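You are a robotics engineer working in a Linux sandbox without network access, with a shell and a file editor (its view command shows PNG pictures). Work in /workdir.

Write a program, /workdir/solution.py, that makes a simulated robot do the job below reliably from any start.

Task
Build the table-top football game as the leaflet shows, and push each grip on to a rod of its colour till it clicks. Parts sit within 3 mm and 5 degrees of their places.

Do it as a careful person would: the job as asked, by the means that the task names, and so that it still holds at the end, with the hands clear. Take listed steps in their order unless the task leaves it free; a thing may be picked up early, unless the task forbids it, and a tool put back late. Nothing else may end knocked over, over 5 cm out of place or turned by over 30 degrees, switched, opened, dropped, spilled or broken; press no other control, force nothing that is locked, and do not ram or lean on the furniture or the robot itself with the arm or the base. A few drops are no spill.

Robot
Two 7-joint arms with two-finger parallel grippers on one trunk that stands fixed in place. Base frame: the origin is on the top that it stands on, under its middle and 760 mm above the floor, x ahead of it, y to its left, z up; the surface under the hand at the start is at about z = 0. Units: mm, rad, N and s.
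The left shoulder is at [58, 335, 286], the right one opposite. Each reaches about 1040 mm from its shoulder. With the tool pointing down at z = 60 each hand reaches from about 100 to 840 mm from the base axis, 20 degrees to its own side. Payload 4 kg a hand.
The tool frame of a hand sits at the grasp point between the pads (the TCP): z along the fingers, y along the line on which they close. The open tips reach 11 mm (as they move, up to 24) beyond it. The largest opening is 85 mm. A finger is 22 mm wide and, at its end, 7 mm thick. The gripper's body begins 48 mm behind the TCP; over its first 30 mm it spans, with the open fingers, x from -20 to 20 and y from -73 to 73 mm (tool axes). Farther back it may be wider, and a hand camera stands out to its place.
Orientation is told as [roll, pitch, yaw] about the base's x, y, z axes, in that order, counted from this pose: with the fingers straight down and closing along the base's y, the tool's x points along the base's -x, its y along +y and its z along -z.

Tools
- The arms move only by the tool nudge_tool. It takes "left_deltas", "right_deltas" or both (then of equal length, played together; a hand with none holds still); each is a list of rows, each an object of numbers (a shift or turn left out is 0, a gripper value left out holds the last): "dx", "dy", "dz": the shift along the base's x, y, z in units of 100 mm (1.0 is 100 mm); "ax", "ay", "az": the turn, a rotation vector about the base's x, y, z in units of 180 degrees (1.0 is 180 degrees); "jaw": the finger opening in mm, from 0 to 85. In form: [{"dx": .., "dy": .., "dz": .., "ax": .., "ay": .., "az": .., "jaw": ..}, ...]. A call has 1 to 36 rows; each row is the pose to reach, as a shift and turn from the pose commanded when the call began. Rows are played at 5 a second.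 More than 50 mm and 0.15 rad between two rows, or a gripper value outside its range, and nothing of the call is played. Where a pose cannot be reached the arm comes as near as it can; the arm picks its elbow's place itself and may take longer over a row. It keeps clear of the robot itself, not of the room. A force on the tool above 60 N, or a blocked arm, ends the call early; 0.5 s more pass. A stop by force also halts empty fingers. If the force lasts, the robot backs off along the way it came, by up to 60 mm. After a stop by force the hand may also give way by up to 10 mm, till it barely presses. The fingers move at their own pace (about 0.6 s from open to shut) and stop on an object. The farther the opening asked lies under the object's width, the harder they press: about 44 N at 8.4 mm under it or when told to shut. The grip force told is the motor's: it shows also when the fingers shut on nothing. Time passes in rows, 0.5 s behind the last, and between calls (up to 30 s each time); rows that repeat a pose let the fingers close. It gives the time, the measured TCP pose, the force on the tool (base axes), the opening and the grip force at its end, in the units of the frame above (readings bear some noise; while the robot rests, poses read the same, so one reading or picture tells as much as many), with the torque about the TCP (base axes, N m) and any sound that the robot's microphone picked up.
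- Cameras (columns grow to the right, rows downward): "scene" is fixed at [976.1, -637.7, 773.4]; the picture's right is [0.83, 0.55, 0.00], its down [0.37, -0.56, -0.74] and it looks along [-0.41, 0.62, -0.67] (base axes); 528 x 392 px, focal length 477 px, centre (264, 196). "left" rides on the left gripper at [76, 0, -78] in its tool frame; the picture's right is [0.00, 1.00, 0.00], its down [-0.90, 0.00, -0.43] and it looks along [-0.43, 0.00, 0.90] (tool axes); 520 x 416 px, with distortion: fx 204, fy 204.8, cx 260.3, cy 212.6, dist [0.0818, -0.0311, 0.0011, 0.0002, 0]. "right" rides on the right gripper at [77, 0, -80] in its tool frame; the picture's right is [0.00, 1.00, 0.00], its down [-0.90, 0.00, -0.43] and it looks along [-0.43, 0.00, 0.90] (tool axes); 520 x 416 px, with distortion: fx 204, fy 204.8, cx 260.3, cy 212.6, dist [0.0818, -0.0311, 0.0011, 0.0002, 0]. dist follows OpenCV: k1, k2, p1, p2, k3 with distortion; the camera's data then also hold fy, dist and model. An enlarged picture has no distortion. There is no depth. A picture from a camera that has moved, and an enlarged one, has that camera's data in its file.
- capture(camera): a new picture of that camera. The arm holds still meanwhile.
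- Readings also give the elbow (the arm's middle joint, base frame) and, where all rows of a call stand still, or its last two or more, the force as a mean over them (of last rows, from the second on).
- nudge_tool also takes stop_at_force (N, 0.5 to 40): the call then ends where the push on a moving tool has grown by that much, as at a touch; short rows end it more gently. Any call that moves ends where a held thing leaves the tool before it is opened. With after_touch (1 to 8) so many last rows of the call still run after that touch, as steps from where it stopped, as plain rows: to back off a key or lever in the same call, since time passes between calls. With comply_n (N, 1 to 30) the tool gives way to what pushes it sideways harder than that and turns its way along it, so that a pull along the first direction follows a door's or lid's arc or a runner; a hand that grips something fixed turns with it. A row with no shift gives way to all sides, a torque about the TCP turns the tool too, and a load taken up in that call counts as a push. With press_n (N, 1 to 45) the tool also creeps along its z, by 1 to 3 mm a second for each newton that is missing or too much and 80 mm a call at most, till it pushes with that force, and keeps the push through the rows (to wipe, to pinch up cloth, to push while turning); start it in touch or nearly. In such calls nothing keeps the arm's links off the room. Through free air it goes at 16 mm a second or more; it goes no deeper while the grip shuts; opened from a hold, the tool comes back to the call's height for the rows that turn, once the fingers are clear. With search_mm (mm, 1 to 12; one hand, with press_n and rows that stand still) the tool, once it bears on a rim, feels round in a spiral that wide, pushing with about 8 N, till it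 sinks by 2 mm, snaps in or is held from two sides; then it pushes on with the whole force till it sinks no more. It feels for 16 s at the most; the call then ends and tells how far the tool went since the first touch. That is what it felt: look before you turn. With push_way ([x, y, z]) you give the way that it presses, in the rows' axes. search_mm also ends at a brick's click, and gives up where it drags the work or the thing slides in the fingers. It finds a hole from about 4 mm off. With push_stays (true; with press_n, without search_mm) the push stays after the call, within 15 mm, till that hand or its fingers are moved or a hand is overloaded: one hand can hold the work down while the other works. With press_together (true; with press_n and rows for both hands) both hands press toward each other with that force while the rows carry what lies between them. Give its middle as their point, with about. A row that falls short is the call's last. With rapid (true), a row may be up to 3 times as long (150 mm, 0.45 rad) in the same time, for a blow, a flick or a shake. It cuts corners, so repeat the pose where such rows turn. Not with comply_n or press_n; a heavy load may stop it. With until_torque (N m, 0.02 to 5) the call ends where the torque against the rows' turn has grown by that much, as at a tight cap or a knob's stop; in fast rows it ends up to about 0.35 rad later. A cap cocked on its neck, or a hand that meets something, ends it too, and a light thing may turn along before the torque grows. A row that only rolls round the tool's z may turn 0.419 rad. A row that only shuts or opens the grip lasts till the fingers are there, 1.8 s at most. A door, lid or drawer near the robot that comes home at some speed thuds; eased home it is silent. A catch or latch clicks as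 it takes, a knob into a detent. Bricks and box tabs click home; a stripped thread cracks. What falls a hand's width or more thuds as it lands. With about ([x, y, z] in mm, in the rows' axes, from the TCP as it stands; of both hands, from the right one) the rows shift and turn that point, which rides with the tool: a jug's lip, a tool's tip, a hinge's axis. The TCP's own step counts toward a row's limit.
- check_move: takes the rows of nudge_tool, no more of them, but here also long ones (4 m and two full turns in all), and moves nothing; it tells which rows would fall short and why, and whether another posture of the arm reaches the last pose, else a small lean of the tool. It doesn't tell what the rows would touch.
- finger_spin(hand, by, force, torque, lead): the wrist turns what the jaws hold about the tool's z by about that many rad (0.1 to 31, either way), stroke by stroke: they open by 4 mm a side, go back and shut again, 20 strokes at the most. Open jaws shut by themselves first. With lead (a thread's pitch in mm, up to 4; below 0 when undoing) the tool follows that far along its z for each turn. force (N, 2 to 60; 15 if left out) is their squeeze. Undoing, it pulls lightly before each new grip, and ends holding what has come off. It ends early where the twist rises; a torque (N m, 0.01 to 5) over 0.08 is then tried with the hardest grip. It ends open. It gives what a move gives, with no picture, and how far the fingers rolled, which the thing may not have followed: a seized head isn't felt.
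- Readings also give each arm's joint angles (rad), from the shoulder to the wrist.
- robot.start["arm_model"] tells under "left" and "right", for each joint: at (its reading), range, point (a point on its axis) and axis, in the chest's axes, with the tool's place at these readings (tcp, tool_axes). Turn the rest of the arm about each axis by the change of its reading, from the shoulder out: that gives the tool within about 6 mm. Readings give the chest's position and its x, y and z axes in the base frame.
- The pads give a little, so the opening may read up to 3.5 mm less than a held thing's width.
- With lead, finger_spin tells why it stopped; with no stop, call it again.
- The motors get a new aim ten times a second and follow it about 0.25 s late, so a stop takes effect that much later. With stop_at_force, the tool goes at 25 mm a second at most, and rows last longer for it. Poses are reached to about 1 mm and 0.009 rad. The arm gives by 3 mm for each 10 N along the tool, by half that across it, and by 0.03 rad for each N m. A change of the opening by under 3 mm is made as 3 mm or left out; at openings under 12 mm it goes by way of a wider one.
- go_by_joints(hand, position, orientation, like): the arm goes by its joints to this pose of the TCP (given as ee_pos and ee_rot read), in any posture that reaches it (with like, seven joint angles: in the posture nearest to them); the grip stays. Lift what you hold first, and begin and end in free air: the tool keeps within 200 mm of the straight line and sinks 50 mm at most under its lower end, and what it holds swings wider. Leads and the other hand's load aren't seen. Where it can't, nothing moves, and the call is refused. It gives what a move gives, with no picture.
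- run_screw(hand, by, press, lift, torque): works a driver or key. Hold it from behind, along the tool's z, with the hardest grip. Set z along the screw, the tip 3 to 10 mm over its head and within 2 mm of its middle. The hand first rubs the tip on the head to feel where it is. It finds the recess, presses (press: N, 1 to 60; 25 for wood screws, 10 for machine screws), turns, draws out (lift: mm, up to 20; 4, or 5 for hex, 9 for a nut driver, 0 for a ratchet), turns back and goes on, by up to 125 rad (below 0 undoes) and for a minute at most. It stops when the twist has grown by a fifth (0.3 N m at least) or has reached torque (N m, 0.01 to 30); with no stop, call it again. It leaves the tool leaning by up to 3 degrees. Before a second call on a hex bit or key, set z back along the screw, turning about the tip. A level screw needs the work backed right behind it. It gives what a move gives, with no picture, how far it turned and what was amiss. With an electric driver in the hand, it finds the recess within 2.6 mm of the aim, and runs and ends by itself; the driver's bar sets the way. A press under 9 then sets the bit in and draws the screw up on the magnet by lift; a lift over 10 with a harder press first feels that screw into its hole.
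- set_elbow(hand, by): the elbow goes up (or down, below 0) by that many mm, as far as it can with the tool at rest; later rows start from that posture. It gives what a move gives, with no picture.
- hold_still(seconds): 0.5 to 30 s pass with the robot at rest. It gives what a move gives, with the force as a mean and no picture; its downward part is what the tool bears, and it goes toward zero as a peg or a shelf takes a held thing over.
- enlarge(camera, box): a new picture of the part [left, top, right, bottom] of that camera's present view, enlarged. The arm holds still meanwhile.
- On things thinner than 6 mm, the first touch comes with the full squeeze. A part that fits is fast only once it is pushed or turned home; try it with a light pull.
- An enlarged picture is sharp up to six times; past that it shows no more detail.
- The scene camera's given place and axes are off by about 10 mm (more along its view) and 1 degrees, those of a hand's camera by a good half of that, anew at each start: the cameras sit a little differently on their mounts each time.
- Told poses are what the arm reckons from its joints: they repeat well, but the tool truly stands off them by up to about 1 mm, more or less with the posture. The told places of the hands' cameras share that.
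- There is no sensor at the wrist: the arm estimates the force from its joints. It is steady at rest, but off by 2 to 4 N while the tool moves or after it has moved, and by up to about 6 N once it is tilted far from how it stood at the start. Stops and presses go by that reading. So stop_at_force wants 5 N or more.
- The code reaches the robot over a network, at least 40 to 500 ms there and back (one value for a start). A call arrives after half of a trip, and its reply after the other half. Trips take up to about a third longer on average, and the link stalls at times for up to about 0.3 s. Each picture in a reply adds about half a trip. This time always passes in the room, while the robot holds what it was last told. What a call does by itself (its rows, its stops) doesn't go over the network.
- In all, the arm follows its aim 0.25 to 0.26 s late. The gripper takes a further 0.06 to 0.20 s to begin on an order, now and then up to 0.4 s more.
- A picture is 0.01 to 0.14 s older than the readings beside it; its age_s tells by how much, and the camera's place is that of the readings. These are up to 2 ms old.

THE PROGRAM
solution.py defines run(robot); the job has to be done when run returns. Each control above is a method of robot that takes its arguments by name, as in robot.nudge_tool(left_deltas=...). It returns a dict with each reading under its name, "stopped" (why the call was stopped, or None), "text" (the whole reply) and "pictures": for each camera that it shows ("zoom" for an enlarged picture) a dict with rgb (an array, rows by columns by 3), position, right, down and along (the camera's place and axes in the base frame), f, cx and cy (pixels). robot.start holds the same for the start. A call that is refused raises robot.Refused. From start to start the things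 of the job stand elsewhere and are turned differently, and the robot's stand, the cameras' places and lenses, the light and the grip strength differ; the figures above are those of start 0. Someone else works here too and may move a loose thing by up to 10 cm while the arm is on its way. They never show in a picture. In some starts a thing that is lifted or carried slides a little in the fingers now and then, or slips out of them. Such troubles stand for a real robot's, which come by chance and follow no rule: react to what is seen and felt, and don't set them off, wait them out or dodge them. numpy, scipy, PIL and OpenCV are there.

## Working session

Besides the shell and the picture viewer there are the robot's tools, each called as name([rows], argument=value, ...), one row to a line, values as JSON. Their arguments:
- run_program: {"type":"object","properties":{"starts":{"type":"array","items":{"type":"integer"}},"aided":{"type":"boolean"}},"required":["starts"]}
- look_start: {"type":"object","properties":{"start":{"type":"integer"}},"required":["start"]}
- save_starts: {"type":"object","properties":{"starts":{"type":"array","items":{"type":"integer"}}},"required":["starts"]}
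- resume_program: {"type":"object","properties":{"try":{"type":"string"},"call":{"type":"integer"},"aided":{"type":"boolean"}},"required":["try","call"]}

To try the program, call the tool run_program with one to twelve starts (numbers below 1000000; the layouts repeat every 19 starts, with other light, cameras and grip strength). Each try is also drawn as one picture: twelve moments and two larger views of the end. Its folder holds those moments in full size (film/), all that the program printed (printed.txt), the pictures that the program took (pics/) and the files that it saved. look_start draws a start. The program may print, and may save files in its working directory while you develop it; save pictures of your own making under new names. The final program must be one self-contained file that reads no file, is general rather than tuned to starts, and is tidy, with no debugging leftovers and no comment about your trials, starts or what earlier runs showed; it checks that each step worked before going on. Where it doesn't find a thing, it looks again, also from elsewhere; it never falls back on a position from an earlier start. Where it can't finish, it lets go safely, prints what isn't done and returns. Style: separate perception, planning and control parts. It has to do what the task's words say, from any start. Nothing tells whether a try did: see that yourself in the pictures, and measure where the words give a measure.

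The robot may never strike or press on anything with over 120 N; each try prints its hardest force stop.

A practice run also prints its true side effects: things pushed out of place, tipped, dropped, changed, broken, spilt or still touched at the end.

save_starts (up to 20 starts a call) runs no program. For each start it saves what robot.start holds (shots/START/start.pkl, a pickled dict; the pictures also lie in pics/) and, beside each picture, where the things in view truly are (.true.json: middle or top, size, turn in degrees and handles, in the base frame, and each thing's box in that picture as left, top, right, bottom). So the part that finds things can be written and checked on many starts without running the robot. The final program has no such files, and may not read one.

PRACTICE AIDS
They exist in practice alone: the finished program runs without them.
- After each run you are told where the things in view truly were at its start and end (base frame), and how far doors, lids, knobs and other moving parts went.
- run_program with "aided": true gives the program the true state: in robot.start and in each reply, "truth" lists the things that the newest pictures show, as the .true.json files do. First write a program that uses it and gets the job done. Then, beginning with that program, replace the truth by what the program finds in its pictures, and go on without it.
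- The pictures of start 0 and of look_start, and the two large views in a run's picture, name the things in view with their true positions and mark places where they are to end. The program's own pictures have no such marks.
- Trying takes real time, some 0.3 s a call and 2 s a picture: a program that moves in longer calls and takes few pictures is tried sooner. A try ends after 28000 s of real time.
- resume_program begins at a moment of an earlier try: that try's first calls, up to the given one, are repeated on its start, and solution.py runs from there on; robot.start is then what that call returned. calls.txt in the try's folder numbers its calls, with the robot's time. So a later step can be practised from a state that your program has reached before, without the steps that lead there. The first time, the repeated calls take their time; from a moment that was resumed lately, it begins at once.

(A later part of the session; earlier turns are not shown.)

```bash
cd /workdir && cat src/i_control* src/j_lookout*
```

```text
# ======================================================================================
# Control
# ======================================================================================

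class Link:
    """The line to the robot, with its latest readings."""

    def __init__(self, robot):
        self.robot, self.readings = robot, robot.start

    def call(self, name, **arguments):
        try:
            reply = getattr(self.robot, name)(**arguments)
        except self.robot.Refused as refusal:
            raise Trouble(f"the robot refused {name}: {refusal}") from refusal
        self.readings = {**self.readings, **reply}
        return reply


class Hand:
    """One arm with its fingers and its camera."""

    FAST, SLOW = (42.0, 7.0), (12.0, 3.0)  # mm and degrees for each row

    def __init__(self, link, side):
        self.link, self.side = link, side
        self.lens = {key: link.readings["pictures"][side][key] for key in ("f", "cx", "cy")}
        self.frame = np.array(link.readings["pictures"][side]["rgb"].shape[1::-1])
        self.tool = self.sensed()  # the best knowledge of the tool's pose
        self.correction = None  # from the camera's told pose to its true one, once that is measured
        self.gains = None  # the camera's white balance, once that is measured
        self.load = None

    def read(self, name):
        return np.array(self.link.readings[f"{self.side}_{name}"], float)

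    def sensed(self):
        return pose(Rotation.from_euler("xyz", self.read("ee_rot")).as_matrix(), self.read("ee_pos")) @ TOOL_DOWN

    def station(self):
        return Station(self.tool, self.read("joint angles"))

    def opening(self):
        return int(np.clip(self.read("width").round(), 0, FULLY_OPEN))

    def holds(self):
        """Whether the hand's load is still between its fingers."""
        if self.load and self.read("width") < self.load.width - 3:
            self.load = None
        return self.load is not None

    def row(self, where):
        """The row of a move that takes the tool to a pose."""
        spin = Rotation.from_matrix(where[:3, :3] @ self.tool[:3, :3].T).as_rotvec() / np.pi
        return dict(zip(("dx", "dy", "dz", "ax", "ay", "az"), map(float, np.r_[(where - self.tool)[:3, 3] / 100, spin])))

    def play(self, poses, jaw=None, **options):
        """Plays poses as rows, and gives the last reply."""
        for first in range(0, len(poses), 24):
            rows = [self.row(where) | ({} if jaw is None else {"jaw": float(jaw)}) for where in poses[first:first + 24]]
            where = poses[first:first + 24][-1]
            reply = self.link.call("nudge_tool", **{self.side + "_deltas": rows}, **options)
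            distance, angle = apart(self.sensed(), where)
            arrived = not reply["stopped"] and distance < 3 and angle < 1.2
            self.tool = where if arrived else self.sensed()
            if reply["stopped"] or distance > 25:
                break
        return reply

    def follow(self, path, pace=FAST, jaw=None):
        """Goes along a path, starting and ending gently."""
        if not path:
            return
        path = [self.tool] + list(path)
        marks = np.r_[0, np.cumsum([max(np.divide(apart(a, b), pace)) + 1e-6 for a, b in zip(path, path[1:])])]
        count = int(marks[-1]) + 3
        steps = np.minimum(np.minimum(np.arange(1, count + 1), np.arange(count, 0, -1)) * 0.35, 1)
        shares = np.interp(np.cumsum(steps) / steps.sum() * marks[-1], marks, range(len(path)))
        legs = np.minimum(shares.astype(int), len(path) - 2)
        reply = self.play([between(path[leg], path[leg + 1], share - leg) for leg, share in zip(legs, shares)], jaw)
        distance, angle = apart(self.tool, path[-1])
        if reply["stopped"] or distance > 6 or angle > 3:
            raise Trouble(f"the {self.side} hand did not get to {path[-1][:3, 3].round()}: {reply['stopped'] or 'out of reach'}")

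    def feel_to(self, goal, force=9.0, step=5.0, **options):
        """Goes straight to a pose, but stops at a touch; tells whether it got there."""
        count = int(max(np.divide(apart(self.tool, goal), (step, 2.0)))) + 1
        reply = self.play([between(self.tool, goal, (row + 1) / count) for row in range(count)], stop_at_force=force, **options)
        return not reply["stopped"] and apart(self.tool, goal)[0] < 3

    def set_fingers(self, opening):
        self.play([self.tool], jaw=np.clip(opening, 0, FULLY_OPEN))

    def go_by_joints(self, station):
        """Swings the arm to a station; tells whether the robot found a way."""
        angles = Rotation.from_matrix((station.tool @ TOOL_DOWN)[:3, :3]).as_euler("xyz")
        try:
            reply = self.link.call("go_by_joints", hand=self.side, position=station.tool[:3, 3].tolist(),
                                   orientation=angles.tolist(), like=station.posture.tolist())
        except Trouble:
            return False
        self.tool = self.sensed()
        if reply["stopped"]:
            raise Trouble(f"the {self.side} arm was stopped: {reply['stopped']}")
        return True

    def raise_elbow(self):
        self.link.call("set_elbow", hand=self.side, by=300)

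    def look(self, points=None, margin=12.0):
        """A view that is enlarged just so far that it holds the points; without points, the widest view."""
        correction = np.eye(4) if self.correction is None else self.correction
        low, high = np.zeros(2), self.frame
        if points is not None:
            local = apply(inverse(self.tool @ CAMERA_MOUNT @ correction), points)
            scale = self.lens["f"] / np.maximum(local[:, 2:], 20)
            pixels = local[:, :2] * scale + (self.lens["cx"], self.lens["cy"])
            low, high = np.clip([(pixels - margin * scale).min(0), (pixels + margin * scale).max(0)], 0, self.frame)
        half = self.frame * np.clip(((high - low) / self.frame).max(), 1 / 6, 1) / 2
        middle = np.clip((low + high) / 2, half, self.frame - half)
        reply = self.link.call("enlarge", camera=self.side, box=[int(round(edge)) for edge in np.r_[middle - half, middle + half]])
        view = View(reply["pictures"]["zoom"], correction, self.gains)
        self.tool = view.told @ inverse(CAMERA_MOUNT)
        view.hidden = view.cover([box.corners() for box in hand_boxes(self.tool, self.opening())], 4 if self.correction is None else 0.5)
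        return view


class Crew:
    """Both hands, moved along ways that the planner finds clear."""

    def __init__(self, link, planner):
        self.link, self.planner = link, planner
        self.hands = {side: Hand(link, side) for side in SIDES}

    def alone(self, side):
        """One hand, with the other out of its way."""
        self.park(self.hands[opposite(side)])
        return self.hands[side]

    def outermost_first(self):
        """The hands in the order in which they can leave: the arm that reaches further lies over the other."""
        return sorted(self.hands.values(), key=lambda hand: -np.linalg.norm(hand.tool[:2, 3]))

    def park(self, hand):
        self.travel(hand, self.planner.rest(hand.side))

    def travel(self, hand, goal):
        """Takes a hand to a station; if it is empty, by its joints for as much of the way as there is room to."""
        start, other = hand.station(), self.hands[opposite(hand.side)].station()
        if max(apart(start.tool, goal.tool)) < 2 and (hand.load or np.abs(start.posture - goal.posture).max() < 1.2):
            return
        swings = hand.load is None and max(np.divide(apart(start.tool, goal.tool), (150, 20))) + np.abs(start.posture - goal.posture).max() > 1
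        if swings and self.planner.can_swing(hand.side, start, goal, other) and hand.go_by_joints(goal):
            return
        way = self.planner.route(hand.side, start, goal, hand.opening(), hand.load, other)
        if way is None:
            raise Trouble(f"the {hand.side} hand has no clear way to {goal.tool[:3, 3].round()}")
        first, last = swings and self.planner.swing_within(hand.side, way, other) or (0, 0)
        if last:
            hand.follow([station.tool for station in way[1:first + 1]])
            way = way[last + 1:] if hand.go_by_joints(way[last]) else way[first:]
        hand.follow([station.tool for station in way])
        if abs(hand.station().posture[2] - goal.posture[2]) > 0.6:
            hand.raise_elbow()

    def move_both(self, aims, rows=1):
        """Takes both hands to poses nearby at once."""
        deltas = {hand.side + "_deltas": [hand.row(between(hand.tool, aim, (row + 1) / rows)) for row in range(rows)] for hand, aim in aims.items()}
        reply = self.link.call("nudge_tool", **deltas)
        for hand, aim in aims.items():
            hand.tool = hand.sensed() if reply["stopped"] else aim
        return reply

    def press_home(self, pusher, holder, way, limit):
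        """One hand pushes along a way and the other holds against it, till it clicks; tells whether it did.

        The arms bend under the load, so each step aims further by as much as the hands have given way."""
        wanted = {hand: hand.sensed() for hand in (pusher, holder)}
        unloaded, clicked = pusher.read("ft_force"), False
        for _ in range(40):
            aims = {}
            for hand, where in wanted.items():
                offset = (where - hand.sensed())[:3, 3]
                if hand is pusher:
                    offset += way * (3 - offset @ way)
                aims[hand] = pose(where[:3, :3] @ hand.sensed()[:3, :3].T @ hand.tool[:3, :3], hand.tool[:3, 3] + offset)
            reply = self.move_both(aims)
            clicked = "snap" in reply["text"] or "click" in reply["text"]
            if clicked or reply["stopped"] or (unloaded - pusher.read("ft_force")) @ way > limit:
                break
        self.move_both({hand: hand.sensed() for hand in wanted}, rows=4)
        return clicked


class Lookout:
    """Takes the cameras where they are needed, and keeps the beliefs about the table true to what they see."""

    HEIGHT, CLOSE = 450, 270  # of a camera that surveys, and of one that inspects the case
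    CEILING = 275  # above all that stands on the table
    # For each round of a survey: the support that a find needs, and where each hand looks (from the case: ahead, left).
    ROUNDS = ((0.66, {"left": ((-240, 60), (-130, 330), (110, 330)), "right": ((130, 0), (100, -290), (-150, -290), (-240, -60))}),
              (0.58, {"left": ((0, 0), (220, 130), (0, 470), (-300, 330)), "right": ((0, -130), (220, -200), (0, -470), (-300, -330))}))

    def __init__(self, crew):
        self.crew, self.planner, self.table = crew, crew.planner, crew.planner.table

    @contextlib.contextmanager
    def aloft(self):
        """For a while, the hands stay above anything that may stand on the table."""
        for hand in self.crew.hands.values():
            self.crew.park(hand)
        self.planner.ceiling = self.CEILING
        try:
            yield
        finally:
            self.planner.ceiling = 0.0

    def look_down(self, side, target, radius=280, height=HEIGHT):
        hand = self.crew.alone(side)
        self.crew.travel(hand, self.planner.viewpoint(side, target, height, hand.station().posture))
        return hand.look(target[None], radius)

    def seek_case(self):
        """Roughly where the case is: by the fixed camera, or else by those on the hands."""
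        where = spot_case(View(self.crew.link.call("capture", camera="scene")["pictures"]["scene"]))
        for side, spot in itertools.product(SIDES, ((500, 0), (400, 350), (150, 500))):
            if where is None:
                where = spot_case(self.look_down(side, np.array([spot[0], spot[1] if side == "left" else -spot[1], 0.0]), 600))
        if where is None:
            raise Trouble("the case is not to be seen")
        return where

    def calibrate(self, side, case):
        """Measures how a hand's camera sits on its mount; gives the pose of the case."""
        hand, tools, views, fits = self.crew.alone(side), [], [], []
        for _ in range(9):
            station = self.planner.viewpoint(side, case[:3, 3], self.HEIGHT, hand.station().posture, tools)
            tools.append(station.tool)
            self.crew.travel(hand, station)
            view = hand.look(apply(case, CASE.points), 20)
            rough = spot_case(view)
            found = None if rough is None else fit([view], CASE, rough, anywhere(rough), reaches=(8, 4, 2, 1, 0.8))
            if found and found.support > 0.7 and found.seen > 0.4:
                views, fits, case = views[-3:] + [view], fits[-3:] + [found], levelled(found.pose, 0)
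                if len(views) == 4:
                    correction, case, miss = solve_mount(views, fits)
                    if miss < 4:
                        hand.correction, hand.gains = correction, np.median([view.gains for view in views], 0)
                        return case
        raise Trouble(f"the {side} camera's views of the case do not agree")

    def survey(self):
        """Finds the case and all loose things afresh."""
        with self.aloft():
            where = self.seek_case()
            for side, hand in self.crew.hands.items():
                if hand.correction is None:
                    where = self.calibrate(side, where)
            self.table.case = self.table.case or Thing(CASE, where)
            self.refind_case(self.look_down("right", where[:3, 3], 200))
            things = [self.table.case] + [thing for thing in self.table.things if thing.base is not None]
            middle, views = self.table.case.pose[:3, 3], []
            for least, spots in self.ROUNDS:
                for side, spot in [(side, spot) for side in SIDES[::-1] for spot in spots[side]]:
                    with contextlib.suppress(Trouble):
                        views.append(self.look_down(side, middle + apply(turn(Z, heading(middle)), (*spot, 0))))
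                things += take_stock(views, things + self.planner.stands, least)
                if len(things) > sum(STOCK.values()):
                    break
        for kind in (LEAFLET, HOLDER):
            things += [] if any(thing.kind is kind for thing in things) else self.table.loose(kind)
        self.table.things = things
        points = np.vstack([thing.points() for thing in things + self.planner.stands])
        self.table.outline = cv2.convexHull(points[:, :2].astype(np.float32))
        if not self.table.loose(LEAFLET):
            raise Trouble("the leaflet is not to be seen")

    def refind_case(self, view):
        """Finds the case anywhere in a view."""
        case, rough = self.table.case, spot_case(view)
        if rough is not None:
            self.table.move(case, rough)
            found = fit([view], CASE, rough, on_table(rough), boxes_of(self.table.besides(case)), (8, 4, 2, 1, 0.8))
        if rough is None or found.support < 0.6:
            raise Trouble("the case is not where it was")
        self.table.move(case, found.pose)

    def cover(self, *left_out):
        """The boxes of all that may hide a thing, with each load where its hand is now."""
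        for hand in self.crew.hands.values():
            if hand.load:
                hand.load.thing.pose = hand.tool @ hand.load.held
        return boxes_of(self.table.besides(*left_out))

    def check_case(self, hand, tool):
        """Measures the case anew, from a place near a pose of the hand where its camera sees the lines."""
        case = self.table.case
        self.crew.travel(hand, self.planner.peek(hand.side, tool, hand.opening(), hand.load))
        found = fit([hand.look(apply(case.pose, CASE.marks))], CASE, case.pose, near(case.pose), self.cover(case))
        if found.support < 0.7:
            raise Trouble("the case is not where it was")
        self.table.move(case, found.pose)

    def check_loose(self, hand, thing):
        """Measures a loose thing anew from where a hand is; tells whether it lies as it was thought to."""
        def merit(found):
            return found.support + 0.3 * (thing.kind in GRIPS and hole_agrees(view, found.pose))

        view, before = hand.look(thing.points(), 15), thing.pose
        found = fit([view], thing.kind, before, on_table(before), self.cover(thing))
        if thing.kind in GRIPS + (GOAL,):
            turned = fit([view], thing.kind, before @ turn(Z, 180), on_table(before), self.cover(thing))
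            conviction = thing.conviction + found.seen * (merit(found) - merit(turned))
            found, thing.conviction = turned if conviction < 0 else found, abs(conviction)
        if found.support < 0.5 or found.seen < 0.25:
            raise Trouble(f"the {thing.kind.name} is not where it was")
        thing.pose = found.pose
        distance, angle = apart(before, found.pose)
        return distance < 8 and angle < 6

    def check_load(self, hand):
        """Measures how the thing that a hand holds sits in its fingers."""
        kind = hand.load.thing.kind
        view = hand.look(apply(hand.tool @ hand.load.held, kind.points), 8)
        start = hand.tool @ hand.load.held
        snug = fit([view], kind, start, in_fingers(hand.tool, hand.opening(), 0.8), (), (2, 1, 0.6, 0.5))
        slid = fit([view], kind, start, in_fingers(hand.tool, hand.opening(), 15), (), (8, 5, 3, 1.5, 0.8, 0.5))
        found = slid if slid.support > snug.support + 0.12 else snug
        if found.support < 0.45:
            raise Trouble(f"the {kind.name} does not sit in the fingers as it should")
        hand.load = hand.load._replace(held=inverse(hand.tool) @ found.pose)

    def check_rod(self, hand, rod):
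        """Measures a rod in the case anew; gives how far it has slid and rolled from its seat, in mm and degrees."""
        seat = self.table.case.pose @ seat_of(rod.kind).pose
        start = seat @ shift(apply(inverse(seat), rod.pose[:3, 3])[0])
        view = hand.look(rod.points(), 6)
        found = fit([view], rod.kind, start, in_notches(start), self.cover(rod))
        if found.support < 0.4:
            raise Trouble(f"the {rod.kind.name} is not in its notches")
        slide, _, _, roll, _, _ = to_vector(inverse(seat) @ found.pose)
        self.table.move(rod, found.pose @ turn(X, -np.degrees(roll)))
        return slide, np.degrees(roll)

    def sits(self, hand, part):
        """Whether a hand's camera shows a part where it was put."""
        leeway = in_notches(part.pose) if part.kind in RODS else near(part.pose)
        found = fit([hand.look(part.points(), 8)], part.kind, part.pose, leeway, self.cover(part))
        slide, aside, up = apply(inverse(part.pose), found.pose[:3, 3])
        return found.support > 0.45 and np.linalg.norm([slide * (part.kind not in RODS), aside, up]) < 2.5

    def watchers(self, target):
        """Each hand in turn, with its camera close above a point of the case."""
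        for side in SIDES if target[1] > 0 else SIDES[::-1]:
            hand = self.crew.alone(side)
            self.check_case(hand, self.planner.viewpoint(side, target, self.CLOSE, hand.station().posture).tool)
            yield hand

    def confirm(self, part, hands=()):
        """Makes sure that a part sits where it was put; if it does not, it counts as loose again."""
        if not any(self.sits(hand, part) for hand in itertools.chain(hands, self.watchers(part.pose[:3, 3] * (1, 1, 0)))):
            part.base = None
            raise Trouble(f"the {part.kind.name} does not sit in its place")
```

```bash
cd /workdir && cat src/k_builder* dev_rec.py devtruth.py devlib.py ed.py show.sh
```

```text
# ======================================================================================
# The job
# ======================================================================================

class Builder:
    """Goes through the leaflet's steps, checks each, and tries again where one goes wrong."""

    TRIES = 5
    ROD_LIMITS = (1.5, 3.0)  # how far a rod may be left off centre (mm), and its men off upright (degrees)

    def __init__(self, robot):
        link, self.table = Link(robot), Table()
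        self.planner = Planner(robot.start, self.table)
        self.chooser, self.crew = Chooser(self.planner), Crew(link, self.planner)
        self.lookout = Lookout(self.crew)
        self.in_doubt = True  # whether the table has to be surveyed before the next step

    def steps(self):
        """The steps of the job: what each is called, and what does it."""
        steps = [("making room round the case", self.make_room)]
        steps += [(f"fitting the {seat.kind.name}", functools.partial(self.fit_part, seat)) for seat in SEATS]
        steps += [(f"pushing a grip on to the {kind.name}", functools.partial(self.fit_grip, kind)) for kind in RODS]
        return steps + [("centring the rods", self.centre_rods)]

    def build(self):
        """Does the job, and gives the names of the steps that are not done."""
        steps = self.steps()
        while steps and self.insist(*steps[0]):
            steps.pop(0)
        with contextlib.suppress(Trouble):
            self.free_hands()
            for hand in self.crew.hands.values():
                self.crew.park(hand)
        return [name for name, _ in steps]

    def insist(self, name, step):
        """Tries a step till it has worked; tells whether it did."""
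        for _ in range(self.TRIES):
            try:
                if self.in_doubt:
                    self.free_hands()
                    self.lookout.survey()
                    self.in_doubt = False
                step()
                return True
            except Trouble as trouble:
                print(f"While {name}: {trouble}.")
                self.in_doubt = True
        return False

    # ---- Taking and leaving ------------------------------------------------------------

    def take(self, choose):
        """Picks up the thing of the carry that a function chooses; gives the hand and the carry."""
        for _ in range(4):
            carry = choose()
            hand, thing, grasp = self.crew.alone(carry.side), carry.thing, carry.grasp
            self.crew.travel(hand, self.planner.station(hand.side, thing.pose @ grasp.tool @ STAND_OFF))
            if self.lookout.check_loose(hand, thing):
                self.grasp(hand, thing, grasp, 4 if thing.kind is GOAL else 10)
                hand.load = Load(thing, inverse(grasp.tool), grasp.width, thing.pose)
                hand.follow(self.planner.way_up(hand.side, hand.station(), hand.load), hand.SLOW)
                return hand, carry
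        raise Trouble(f"the {thing.kind.name} keeps changing its place")

    def grasp(self, hand, thing, grasp, squeeze):
        """Brings the fingers round a thing and shuts them on it."""
        if hand.feel_to(thing.pose @ grasp.tool, jaw=grasp.opening):
            hand.set_fingers(grasp.width - squeeze)
            if abs(hand.read("width") - grasp.width + 0.3) < 1.3:
                return
        self.let_go(hand, grasp.opening)
        raise Trouble(f"the fingers did not get hold of the {thing.kind.name}")

    def let_go(self, hand, opening):
        """Opens the fingers, and backs off."""
        hand.set_fingers(opening)
        hand.load = None
        self.back_off(hand)

    def back_off(self, hand):
        hand.follow([hand.tool @ STAND_OFF], (20, 5))
        hand.set_fingers(FULLY_OPEN)

    def above(self, hand, goal):
        """The tool's pose with the hand's load above a pose."""
        return moved(goal, (0, 0, hover_height(hand.load.thing.kind))) @ inverse(hand.load.held)

    def hover(self, hand, goal):
        """Brings a hand's load above a pose, and measures how it sits in the fingers."""
        self.crew.travel(hand, self.planner.station(hand.side, self.above(hand, goal)))
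        self.lookout.check_load(hand)

    def lower(self, hand, goal, depth):
        """Sets a hand's load down, feeling its way for the last stretch; tells whether it got there."""
        aim = goal @ inverse(hand.load.held)
        hand.follow([moved(aim, (0, 0, depth + 8))], hand.SLOW)
        hand.feel_to(moved(aim, (0, 0, -0.7)), step=4)
        if hand.sensed()[2, 3] < aim[2, 3] + 2:
            hand.load.thing.pose = goal
            return True
        hand.follow([self.above(hand, goal)], hand.SLOW)
        return False

    def put_down(self, hand, place):
        """Leaves a hand's load at a free place."""
        self.hover(hand, place)
        if not self.lower(hand, place, 10):
            raise Trouble(f"there is something under the {hand.load.thing.kind.name}")
        self.let_go(hand, hand.load.width + RELEASE)

    def get_rid_of(self, hand):
        """Leaves a hand's load where it lay, or at another free place, or at the worst on what is under it."""
        for place in itertools.chain([hand.load.origin], itertools.islice(self.chooser.free_places(hand.load.thing), 6)):
            with contextlib.suppress(Trouble):
                if hand.holds():
                    return self.put_down(hand, place)
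        if hand.holds():
            hand.feel_to(moved(hand.tool, (0, 0, -hand.tool[2, 3])), force=6)
        self.let_go(hand, hand.opening() + RELEASE)

    def free_hand(self, hand):
        """Leaves a hand empty, open and high above the table."""
        if hand.holds():
            self.get_rid_of(hand)
        elif hand.opening() < FULLY_OPEN - 5:
            self.let_go(hand, hand.opening() + RELEASE)
        if self.table.case is None:
            hand.follow([moved(hand.tool, (0, 0, max(0, 370 - hand.tool[2, 3])))])
        else:
            self.crew.park(hand)

    def free_hands(self):
        """Frees both hands, the empty ones first; one that is shut in by the other gets a second turn."""
        waiting = []
        for hand in sorted(self.crew.outermost_first(), key=Hand.holds):
            try:
                self.free_hand(hand)
            except Trouble:
                waiting.append(hand)
        for hand in waiting:
            self.free_hand(hand)

    def take_for(self, kind, goal, rod=None):
        """Picks up a part in such a way that it can be fitted, by way of another place if need be."""
        for _ in range(3):
            hand, carry = self.take(lambda: self.chooser.towards(self.table.loose(kind), goal, rod))
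            if apart(carry.goal, goal)[0] < 1:
                return hand, carry
            self.put_down(hand, carry.goal)
        raise Trouble(f"no hand can bring the {kind.name} to its place")

    # ---- The steps ---------------------------------------------------------------------

    def make_room(self):
        """Moves the parts that would be out of reach under the rods' ends."""
        for thing in [thing for kind in STRIPS + GRIPS for thing in self.table.loose(kind)]:
            carry = not self.chooser.stays_in_reach(thing) and self.chooser.relay([thing], self.chooser.stays_in_reach)
            if carry:
                before = thing.pose
                hand, carry = self.take(lambda: carry if thing.pose is before else self.chooser.towards([thing], carry.goal))
                self.put_down(hand, carry.goal)

    def fit_part(self, seat):
        """Sets a part into the case."""
        case = self.table.case
        part = self.table.fitted_at(seat.kind, case.pose @ seat.pose)
        if part:
            return self.lookout.confirm(part)
        hand, carry = self.take_for(seat.kind, case.pose @ seat.pose)
        local = inverse(case.pose) @ carry.goal
        for _ in range(3):
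            self.lookout.check_case(hand, self.above(hand, case.pose @ local))
            self.hover(hand, case.pose @ local)
            if self.lower(hand, case.pose @ local, seat.depth):
                carry.thing.base = case
                self.let_go(hand, carry.grasp.width + RELEASE)
                return self.lookout.confirm(carry.thing, [hand])
        raise Trouble(f"the {seat.kind.name} does not go down into its place")

    def fit_grip(self, kind):
        """Pushes a grip on to a rod while the other hand holds the rod's short end."""
        rod = self.table.fitted(kind)[0]
        if self.table.fitted_at(GRIP_OF[kind], rod.pose @ GRIP_ON_ROD):
            return
        pusher, carry = self.take_for(GRIP_OF[kind], rod.pose @ GRIP_ON_ROD, rod)
        holder, grip, local = self.crew.hands[opposite(pusher.side)], carry.thing, inverse(rod.pose) @ carry.goal

        def aim(back, up=0.0):
            return rod.pose @ shift(back, 0, up) @ local @ inverse(pusher.load.held)

        self.lookout.check_case(pusher, self.above(pusher, rod.pose @ shift(RUN_UP) @ local))
        self.lookout.check_rod(pusher, rod)
        self.hover(pusher, rod.pose @ shift(RUN_UP) @ local)
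        pusher.follow([aim(RUN_UP)], pusher.SLOW)
        self.crew.travel(holder, self.planner.station(holder.side, rod.pose @ carry.brace.tool @ STAND_OFF))
        self.lookout.check_rod(holder, rod)
        self.grasp(holder, rod, carry.brace, 6)
        for up in (0, 1, -1):
            self.lookout.check_rod(pusher, rod)
            self.lookout.check_load(pusher)
            pusher.follow([aim(GRIP_DEPTH + 4.5, up)], pusher.SLOW)
            if self.crew.press_home(pusher, holder, -rod.pose[:3, 0], 46):
                break
            pusher.feel_to(aim(RUN_UP), force=20)
        else:
            raise Trouble("the grip did not click")
        pusher.load, grip.pose, grip.base = None, rod.pose @ local, rod
        holder.set_fingers(carry.brace.opening)
        self.set_right(pusher, rod, self.lookout.check_rod(pusher, rod)[0], 0)
        for hand in self.crew.outermost_first():
            self.back_off(hand)

    def set_right(self, hand, rod, slide, roll):
        """With a hand on a rod's grip, undoes the rod's slide and roll, and opens the fingers."""
        hand.feel_to(rod.pose @ shift(-slide) @ turn(X, -roll) @ inverse(rod.pose) @ hand.tool)
        self.table.move(rod, rod.pose @ shift(-slide))
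        hand.set_fingers(2 * GRIP_RADIUS + RELEASE)

    def centre_rods(self):
        """Inspects the rods, and corrects those that are off centre or whose men lean."""
        rods = [self.table.fitted(kind)[0] for kind in RODS]
        for _ in range(8):
            watcher = next(self.lookout.watchers(self.table.case.pose[:3, 3]))
            errors = {rod: self.lookout.check_rod(watcher, rod) for rod in rods}
            rod = max(rods, key=lambda rod: np.abs(np.divide(errors[rod], self.ROD_LIMITS)).max())
            if np.all(np.abs(errors[rod]) < self.ROD_LIMITS):
                return
            grip = self.table.fitted_at(GRIP_OF[rod.kind], rod.pose @ GRIP_ON_ROD)
            side, grasp = self.chooser.hold_on(grip)
            hand = self.crew.alone(side)
            self.crew.travel(hand, self.planner.station(side, grip.pose @ grasp.tool @ STAND_OFF))
            self.lookout.check_rod(hand, rod)
            self.grasp(hand, grip, grasp, 4)
            self.set_right(hand, rod, *errors[rod])
            self.back_off(hand)
        raise Trouble("a rod does not stay centred and upright")


def run(robot):
    left_undone = Builder(robot).build()
    print("Not done: " + "; ".join(left_undone) + "." if left_undone else "The game is built.")


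# ---- development only: recording ----
import pickle as _pickle, traceback as _tb, sys as _sys, time as _time
np.set_printoptions(precision=2, suppress=True, linewidth=220)
KINDS = {k.name: k for k in (CASE,) + tuple(STOCK)}
import builtins as _bi
_LOG = []
def print(*a):
    line = ' '.join(str(x) for x in a); _LOG.append(line)
    if line.startswith(('While', 'Not done', 'The game', 'Traceback', 'calls', 'FINAL')) or 'lower False' in line or 'press False' in line or (line.startswith('   [') and 'heard: snap' not in line): _bi.print(line[:1500] if 'Traceback' in line else line[:170])
class Recorder:
    def __init__(s, robot):
        s._r = robot; s.start = robot.start; s.Refused = robot.Refused; s.log = []; s.meta = {}; s.fits = []; s.seen = {}; s.note(robot.start)
    def note(s, reply):
        if reply.get('truth'):
            s.newest = reply['truth']
            for t in s.newest: s.seen[t['name'], tuple(t['centre'])] = t
    newest = []
    def __getattr__(s, name):
        def call(**kw):
            try: reply = getattr(s._r, name)(**kw)
            except s.Refused as e:
                s.log.append((name, kw, str(e))); print('   [%d] REFUSED' % len(s.log), name, str(e)[:150]); raise
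            slim = dict(reply)
            if name in ('enlarge', 'capture'):
                slim['pictures'] = {k: {**p, 'rgb': cv2.imencode('.png', np.ascontiguousarray(p['rgb']))[1].tobytes()} for k, p in slim['pictures'].items()}
            else: slim.pop('pictures', None)
            s.log.append((name, kw, slim)); s.note(reply)
            extra = [l for l in reply['text'].split('\n') if l.strip() and not l.startswith(('time', 'left_', 'right_', 'chest', 'truth', 'Pic', 'pic', 'left joints allow', 'right joints allow'))]
            if reply['stopped'] or (extra and name not in ('enlarge', 'capture', 'set_elbow')): print('   [%d %s]' % (len(s.log), name), reply['stopped'], '|', ' / '.join(extra)[:200])
            return reply
        return call
    def save(s):
        if not hasattr(s._r, 'replaying') or s._r.replaying is not True: _pickle.dump(dict(start=s.start, log=s.log, meta=s.meta, fits=s.fits), open('rec.pkl', 'wb')); open('log.txt', 'w').write('\n'.join(_LOG) + '\n')
def terr(kind, p, truth=None):
    c = [(t, truth_pose(t)[1]) for t in (REC.newest if truth is None else truth) if truth_pose(t)[0] is kind]
    if not c: return '(?)'
    e, t = min(c, key=lambda t: np.linalg.norm(t[1][:3, 3] - p[:3, 3])); d = inverse(t) @ p; a = heading(d[:3, 0])
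    if kind in STRIPS + (HOLDER,): a = (a + 90) % 180 - 90
    return '(%.1f %.1f %.1f|%.1f%s)' % (*d[:3, 3], a, '' if e['tilt'] in (0, 90) else ' tilt %s' % e['tilt'])
def _hooks():
    global fit, solve_mount, take_stock
    fit0, look0, mount0, stock0, insist0, take0, lower0, press0 = fit, Hand.look, solve_mount, take_stock, Builder.insist, Builder.take, Builder.lower, Crew.press_home
    def fit(view, kind, start, leeway, cover=(), reaches=(5, 3, 1.5, 0.8, 0.6)):
        f = fit0(view, kind, start, leeway, cover, reaches); fr = _sys._getframe(1)
        while fr.f_code.co_name.startswith('<'): fr = fr.f_back
        who = fr.f_code.co_name
        if who != 'best_fit':
            REC.fits.append(dict(call=getattr(view, 'call', 0), who=who, kind=kind.name, start=start, leeway=tuple(leeway), cover=[tuple(b) for b in cover], reaches=reaches, pose=f.pose, support=f.support, seen=f.seen))
            if who != 'calibrate' or f.support < 0.9: print('  %3d %-12s %-16s s%.2f v%.2f d%s err%s' % (getattr(view, 'call', 0), who, kind.name, f.support, f.seen, (to_vector(inverse(start) @ f.pose) * [1, 1, 1, 57.3, 57.3, 57.3]).round(1), terr(kind, f.pose)))
        return f
    def look(h, *a, **k):
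        v = look0(h, *a, **k); v.call = len(REC.log); fr = _sys._getframe(1)
        REC.meta[v.call] = dict(tag=fr.f_code.co_name, side=h.side, opening=h.opening(), correction=h.correction); return v
    def solve_mount(v, f):
        r = mount0(v, f); print('  mount', to_vector(r[0]) * [1, 1, 1, 1e3, 1e3, 1e3], 'miss %.1f' % r[2], terr(CASE, r[1])); return r
    def take_stock(views, known, least):
        L = stock0(views, known, least); T = [t for v in views for t in REC.log[v.call - 1][2].get('truth', [])]
        REC.meta['stock', len(REC.log)] = dict(calls=[v.call for v in views], known=[(t.kind.name, t.pose) for t in known], based=[t.base is not None for t in known], least=least)
        print('  stock', ' '.join(t.kind.name.replace(' ', '')[:7] + terr(t.kind, t.pose, T) for t in L)); return L
    def insist(b, name, step):
        print('==', name, 'call', len(REC.log), 't %.0f' % b.crew.link.readings['time']); return insist0(b, name, step)
    def take(b, choose):
        h, c = take0(b, choose); print('  took', h.side, 'cost %.1f lean %.0f open +%.0f width %.1f' % (c.cost, np.degrees(np.arccos(min(1, -h.tool[2, 2]))), c.grasp.opening - c.grasp.width, h.read('width')), 'to', c.goal[:3, 3].round()); return h, c
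    def lower(b, h, goal, depth):
        aim = goal @ inverse(h.load.held); r = lower0(b, h, goal, depth); print('  lower', r, (h.sensed() - aim)[:3, 3], h.read('ft_force')); return r
    def press(c, p, h, way, limit):
        n = len(REC.log); r = press0(c, p, h, way, limit)
        print('  press', r, ' '.join('%.0f' % (-np.dot(x[2][p.side + '_ft_force'], way)) for x in REC.log[n:])); return r
    Hand.look, Builder.insist, Builder.take, Builder.lower, Crew.press_home = look, insist, take, lower, press
_hooks(); _run0 = run
def run(robot):
    global REC
    REC = Recorder(robot); t0 = _time.process_time()
    try: _run0(REC)
    except Exception: print(_tb.format_exc()[-1500:])
    print('calls', len(REC.log), 'cpu %.0f' % (_time.process_time() - t0))
    REC.save()
def truth_pose(t):
    """(kind, pose) in my frames from a truth entry (upright things only)"""
    n=t['name']; c=np.array(t['centre'],float); yaw=t['yaw']
    if 'case' in n: return CASE,shift(c[0],c[1],0)@turn(Z,yaw)
    if 'leaflet' in n: return LEAFLET,shift(c[0],c[1],0)@turn(Z,yaw-90)@shift(96.5)
    if 'holder' in n: return HOLDER,shift(c[0],c[1],0)@turn(Z,yaw-90)
    for k in RODS:
        if k.name==n: return k,shift(*c)@turn(Z,yaw-90)@shift(-10,0,9)
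    for k in GRIPS:
        if k.name==n: return k,shift(*c)@turn(Z,yaw-90)
    for k in STRIPS+(GOAL,):
        if k.name==n: return k,shift(*c)@turn(Z,yaw)
    return None,None
import glob,pickle,time,json,sys
for f in sorted(glob.glob('/workdir/src/[a-z]_*.py')): exec(compile(open(f).read(),f,'exec'))
exec(open('/workdir/devtruth.py').read())
np.set_printoptions(precision=2,suppress=True,linewidth=220)
def rec(n,s='*'): return pickle.load(open(glob.glob(f'/workdir/runs/{int(n):03d}_start{s}/rec.pkl')[0],'rb'))
def unpack(p): return {**p,'rgb':cv2.imdecode(np.frombuffer(p['rgb'],np.uint8),1)}
def pic(R,k): return unpack(next(iter(R['log'][k-1][2]['pictures'].values())))
def gains_of(R,side):
    if ('g',side) not in R: R['g',side]=np.median([View(pic(R,k)).gains for k,m in R['meta'].items() if isinstance(k,int) and m['tag']=='calibrate' and m['side']==side],0)
    return R['g',side]
def view_of(R,k,corr=None):
    m=R['meta'].get(k,{}); c=corr if corr is not None else m.get('correction'); v=View(pic(R,k),np.eye(4) if c is None else c,gains_of(R,m['side']) if 'side' in m and m.get('tag')!='calibrate' else None)
    if 'side' in m: v.tool=v.told@inverse(CAMERA_MOUNT); v.hidden=v.cover([b.corners() for b in hand_boxes(v.tool,m['opening'])],0.5)
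    return v
def canvas(R,k,s=1): return cv2.resize(pic(R,k)['rgb'][:,:,::-1],None,fx=s,fy=s,interpolation=cv2.INTER_CUBIC)
def dots(im,v,pts,col,s=1,r=0):
    for p in v.project(pts)[0]:
        if np.abs(p).max()<5000: cv2.circle(im,tuple(int(round(x)) for x in (p+0.5)*s-0.5),r,col,-1)
def sheet(ims,cols,name='a'):
    h=max(i.shape[0] for i in ims); w=max(i.shape[1] for i in ims)
    ims=[cv2.copyMakeBorder(i,0,h-i.shape[0],0,w-i.shape[1],0) for i in ims]
    while len(ims)%cols: ims.append(np.zeros_like(ims[0]))
    cv2.imwrite(f'/workdir/v/{name}.png',np.vstack([np.hstack(ims[i:i+cols]) for i in range(0,len(ims),cols)]))
KINDS = {k.name: k for k in (CASE,STAND) + tuple(STOCK)}
def terr(kind, p, truth):
    c = [(t, truth_pose(t)[1]) for t in truth if truth_pose(t)[0] is kind]
    if not c: return '(?)'
    e, t = min(c, key=lambda t: np.linalg.norm(t[1][:3, 3] - p[:3, 3])); d = inverse(t) @ p; a = heading(d[:3, 0])
    if kind in STRIPS + (HOLDER,): a = (a + 90) % 180 - 90
    return '(%.1f %.1f %.1f|%.1f%s)' % (*d[:3, 3], a, '' if e['tilt'] in (0, 90) else ' tilt %s' % e['tilt'])
def stocks(R):
    for k,m in R['meta'].items():
        if isinstance(k,tuple):
            yield k[1],[view_of(R,c) for c in m['calls']],[Thing(KINDS[n],p,base=(None if n in ('leaflet','rod holder') or 'wanted' not in m and not b else 1)) for (n,p),b in zip(m['known'],m.get('based',[1]*99))],m.get('least',0.45),[t for c in m['calls'] for t in R['log'][c-1][2].get('truth',[])]
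def refit(R,f,**k):
    a=dict(views=[view_of(R,c) for c in f.get('calls',[f['call']])],kind=KINDS[f['kind']],start=f['start'],leeway=Leeway(*f['leeway']),cover=[Box(*b) for b in f['cover']],reaches=f['reaches']); a.update(k); return fit(**a)
def overlay(R,call,kind,where,cover=(),s=1.5):
    v=view_of(R,call); im=canvas(R,call,s); G=outline_samples(v,kind,where)
    if len(kind.marks): G.append((*line_samples(v,kind,where),'line'))
    for p,n,c in G:
        if len(p):
            o,q=measure_offsets(v,p,n,c,0.6); o[q==0]=np.nan; hid=(v.read(v.hidden,v.project(p)[0],1.0)>0.1)|blocked(v.eye,p,cover)
            dots(im,v,p[~hid&np.isfinite(o)],(0,255,0),s,1); dots(im,v,p[~hid&~np.isfinite(o)],(255,0,255),s,1); dots(im,v,p[hid],(128,128,128),s,0)
    cv2.putText(im,str(call),(5,20),0,0.7,(0,255,255),2); return im
def state(a):
    """a Builder (present code) in the state that replay.py saved"""
    import os,subprocess,types
    f='v/state_%s.pkl'%a.replace(':','_')
    if not os.path.exists(f): subprocess.run([sys.executable,'replay.py',a])
    S=pickle.load(open(f,'rb')); B=Builder(types.SimpleNamespace(start=S['start'])); T=B.table; B.crew.link.readings={**B.crew.link.readings,**S['readings']}
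    T.things=[Thing(KINDS[n],p) for n,p,_ in S['things']]; T.outline=S['outline']; T.case=next((t for t in T.things if t.kind is CASE),None)
    for t,(_,_,b) in zip(T.things,S['things']): t.base=None if b is None else T.things[b]
    for s,h in S['hands'].items():
        H=B.crew.hands[s]; H.tool,H.correction=h['tool'],h['correction']; H.load=h['load'] and Load(T.things[h['load'][0]],*h['load'][1:])
    return B
def why_route(P,side,start,goal,opening,load=None,other=None):
    g0=P.gaps
    def gaps(side,tools,postures,opening,ignore=(),load=None,other=None):
        r=g0(side,tools,postures,opening,ignore,load,other); print('  room',r.round().astype(int)[:60], 'other', P.gaps_to_other(side,np.asarray(tools),postures,other).min() if other else '', 'zmax',np.asarray(tools)[:,2,3].max().round()); return r
    P.gaps=gaps; r=P.route(side,start,goal,opening,load,other); del P.gaps; print('route',r is not None)
def sub(p,a,b):
    p=p if '.' in p else __import__('glob').glob('/workdir/src/%s*.py'%p)[0]
    s=open(p).read(); assert s.count(a)==1,(p,s.count(a),a); open(p,'w').write(s.replace(a,b))
def cut(p,a,z,b):
    p=p if '.' in p else __import__('glob').glob('/workdir/src/%s*.py'%p)[0]
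    s=open(p).read(); i=s.index(a); j=s.index(z,i) if z else len(s); open(p,'w').write(s[:i]+b+s[j:])
#!/bin/bash
# show.sh RUN START FROM TO : log lines between calls
awk -v a=$3 -v b=$4 '{n=-1; if (match($0,/^ +\[?[0-9]+[] ]/)) {s=substr($0,RSTART,RLENGTH); gsub(/[^0-9]/,"",s); n=s+0; cur=n} if (cur>=a && cur<=b) print}' runs/$(printf %03d $1)_start$2/log.txt | grep -v "^  stock\|stops so far: [0-9]*$" | sed 's/  */ /g' | cut -c1-${5:-170}
```

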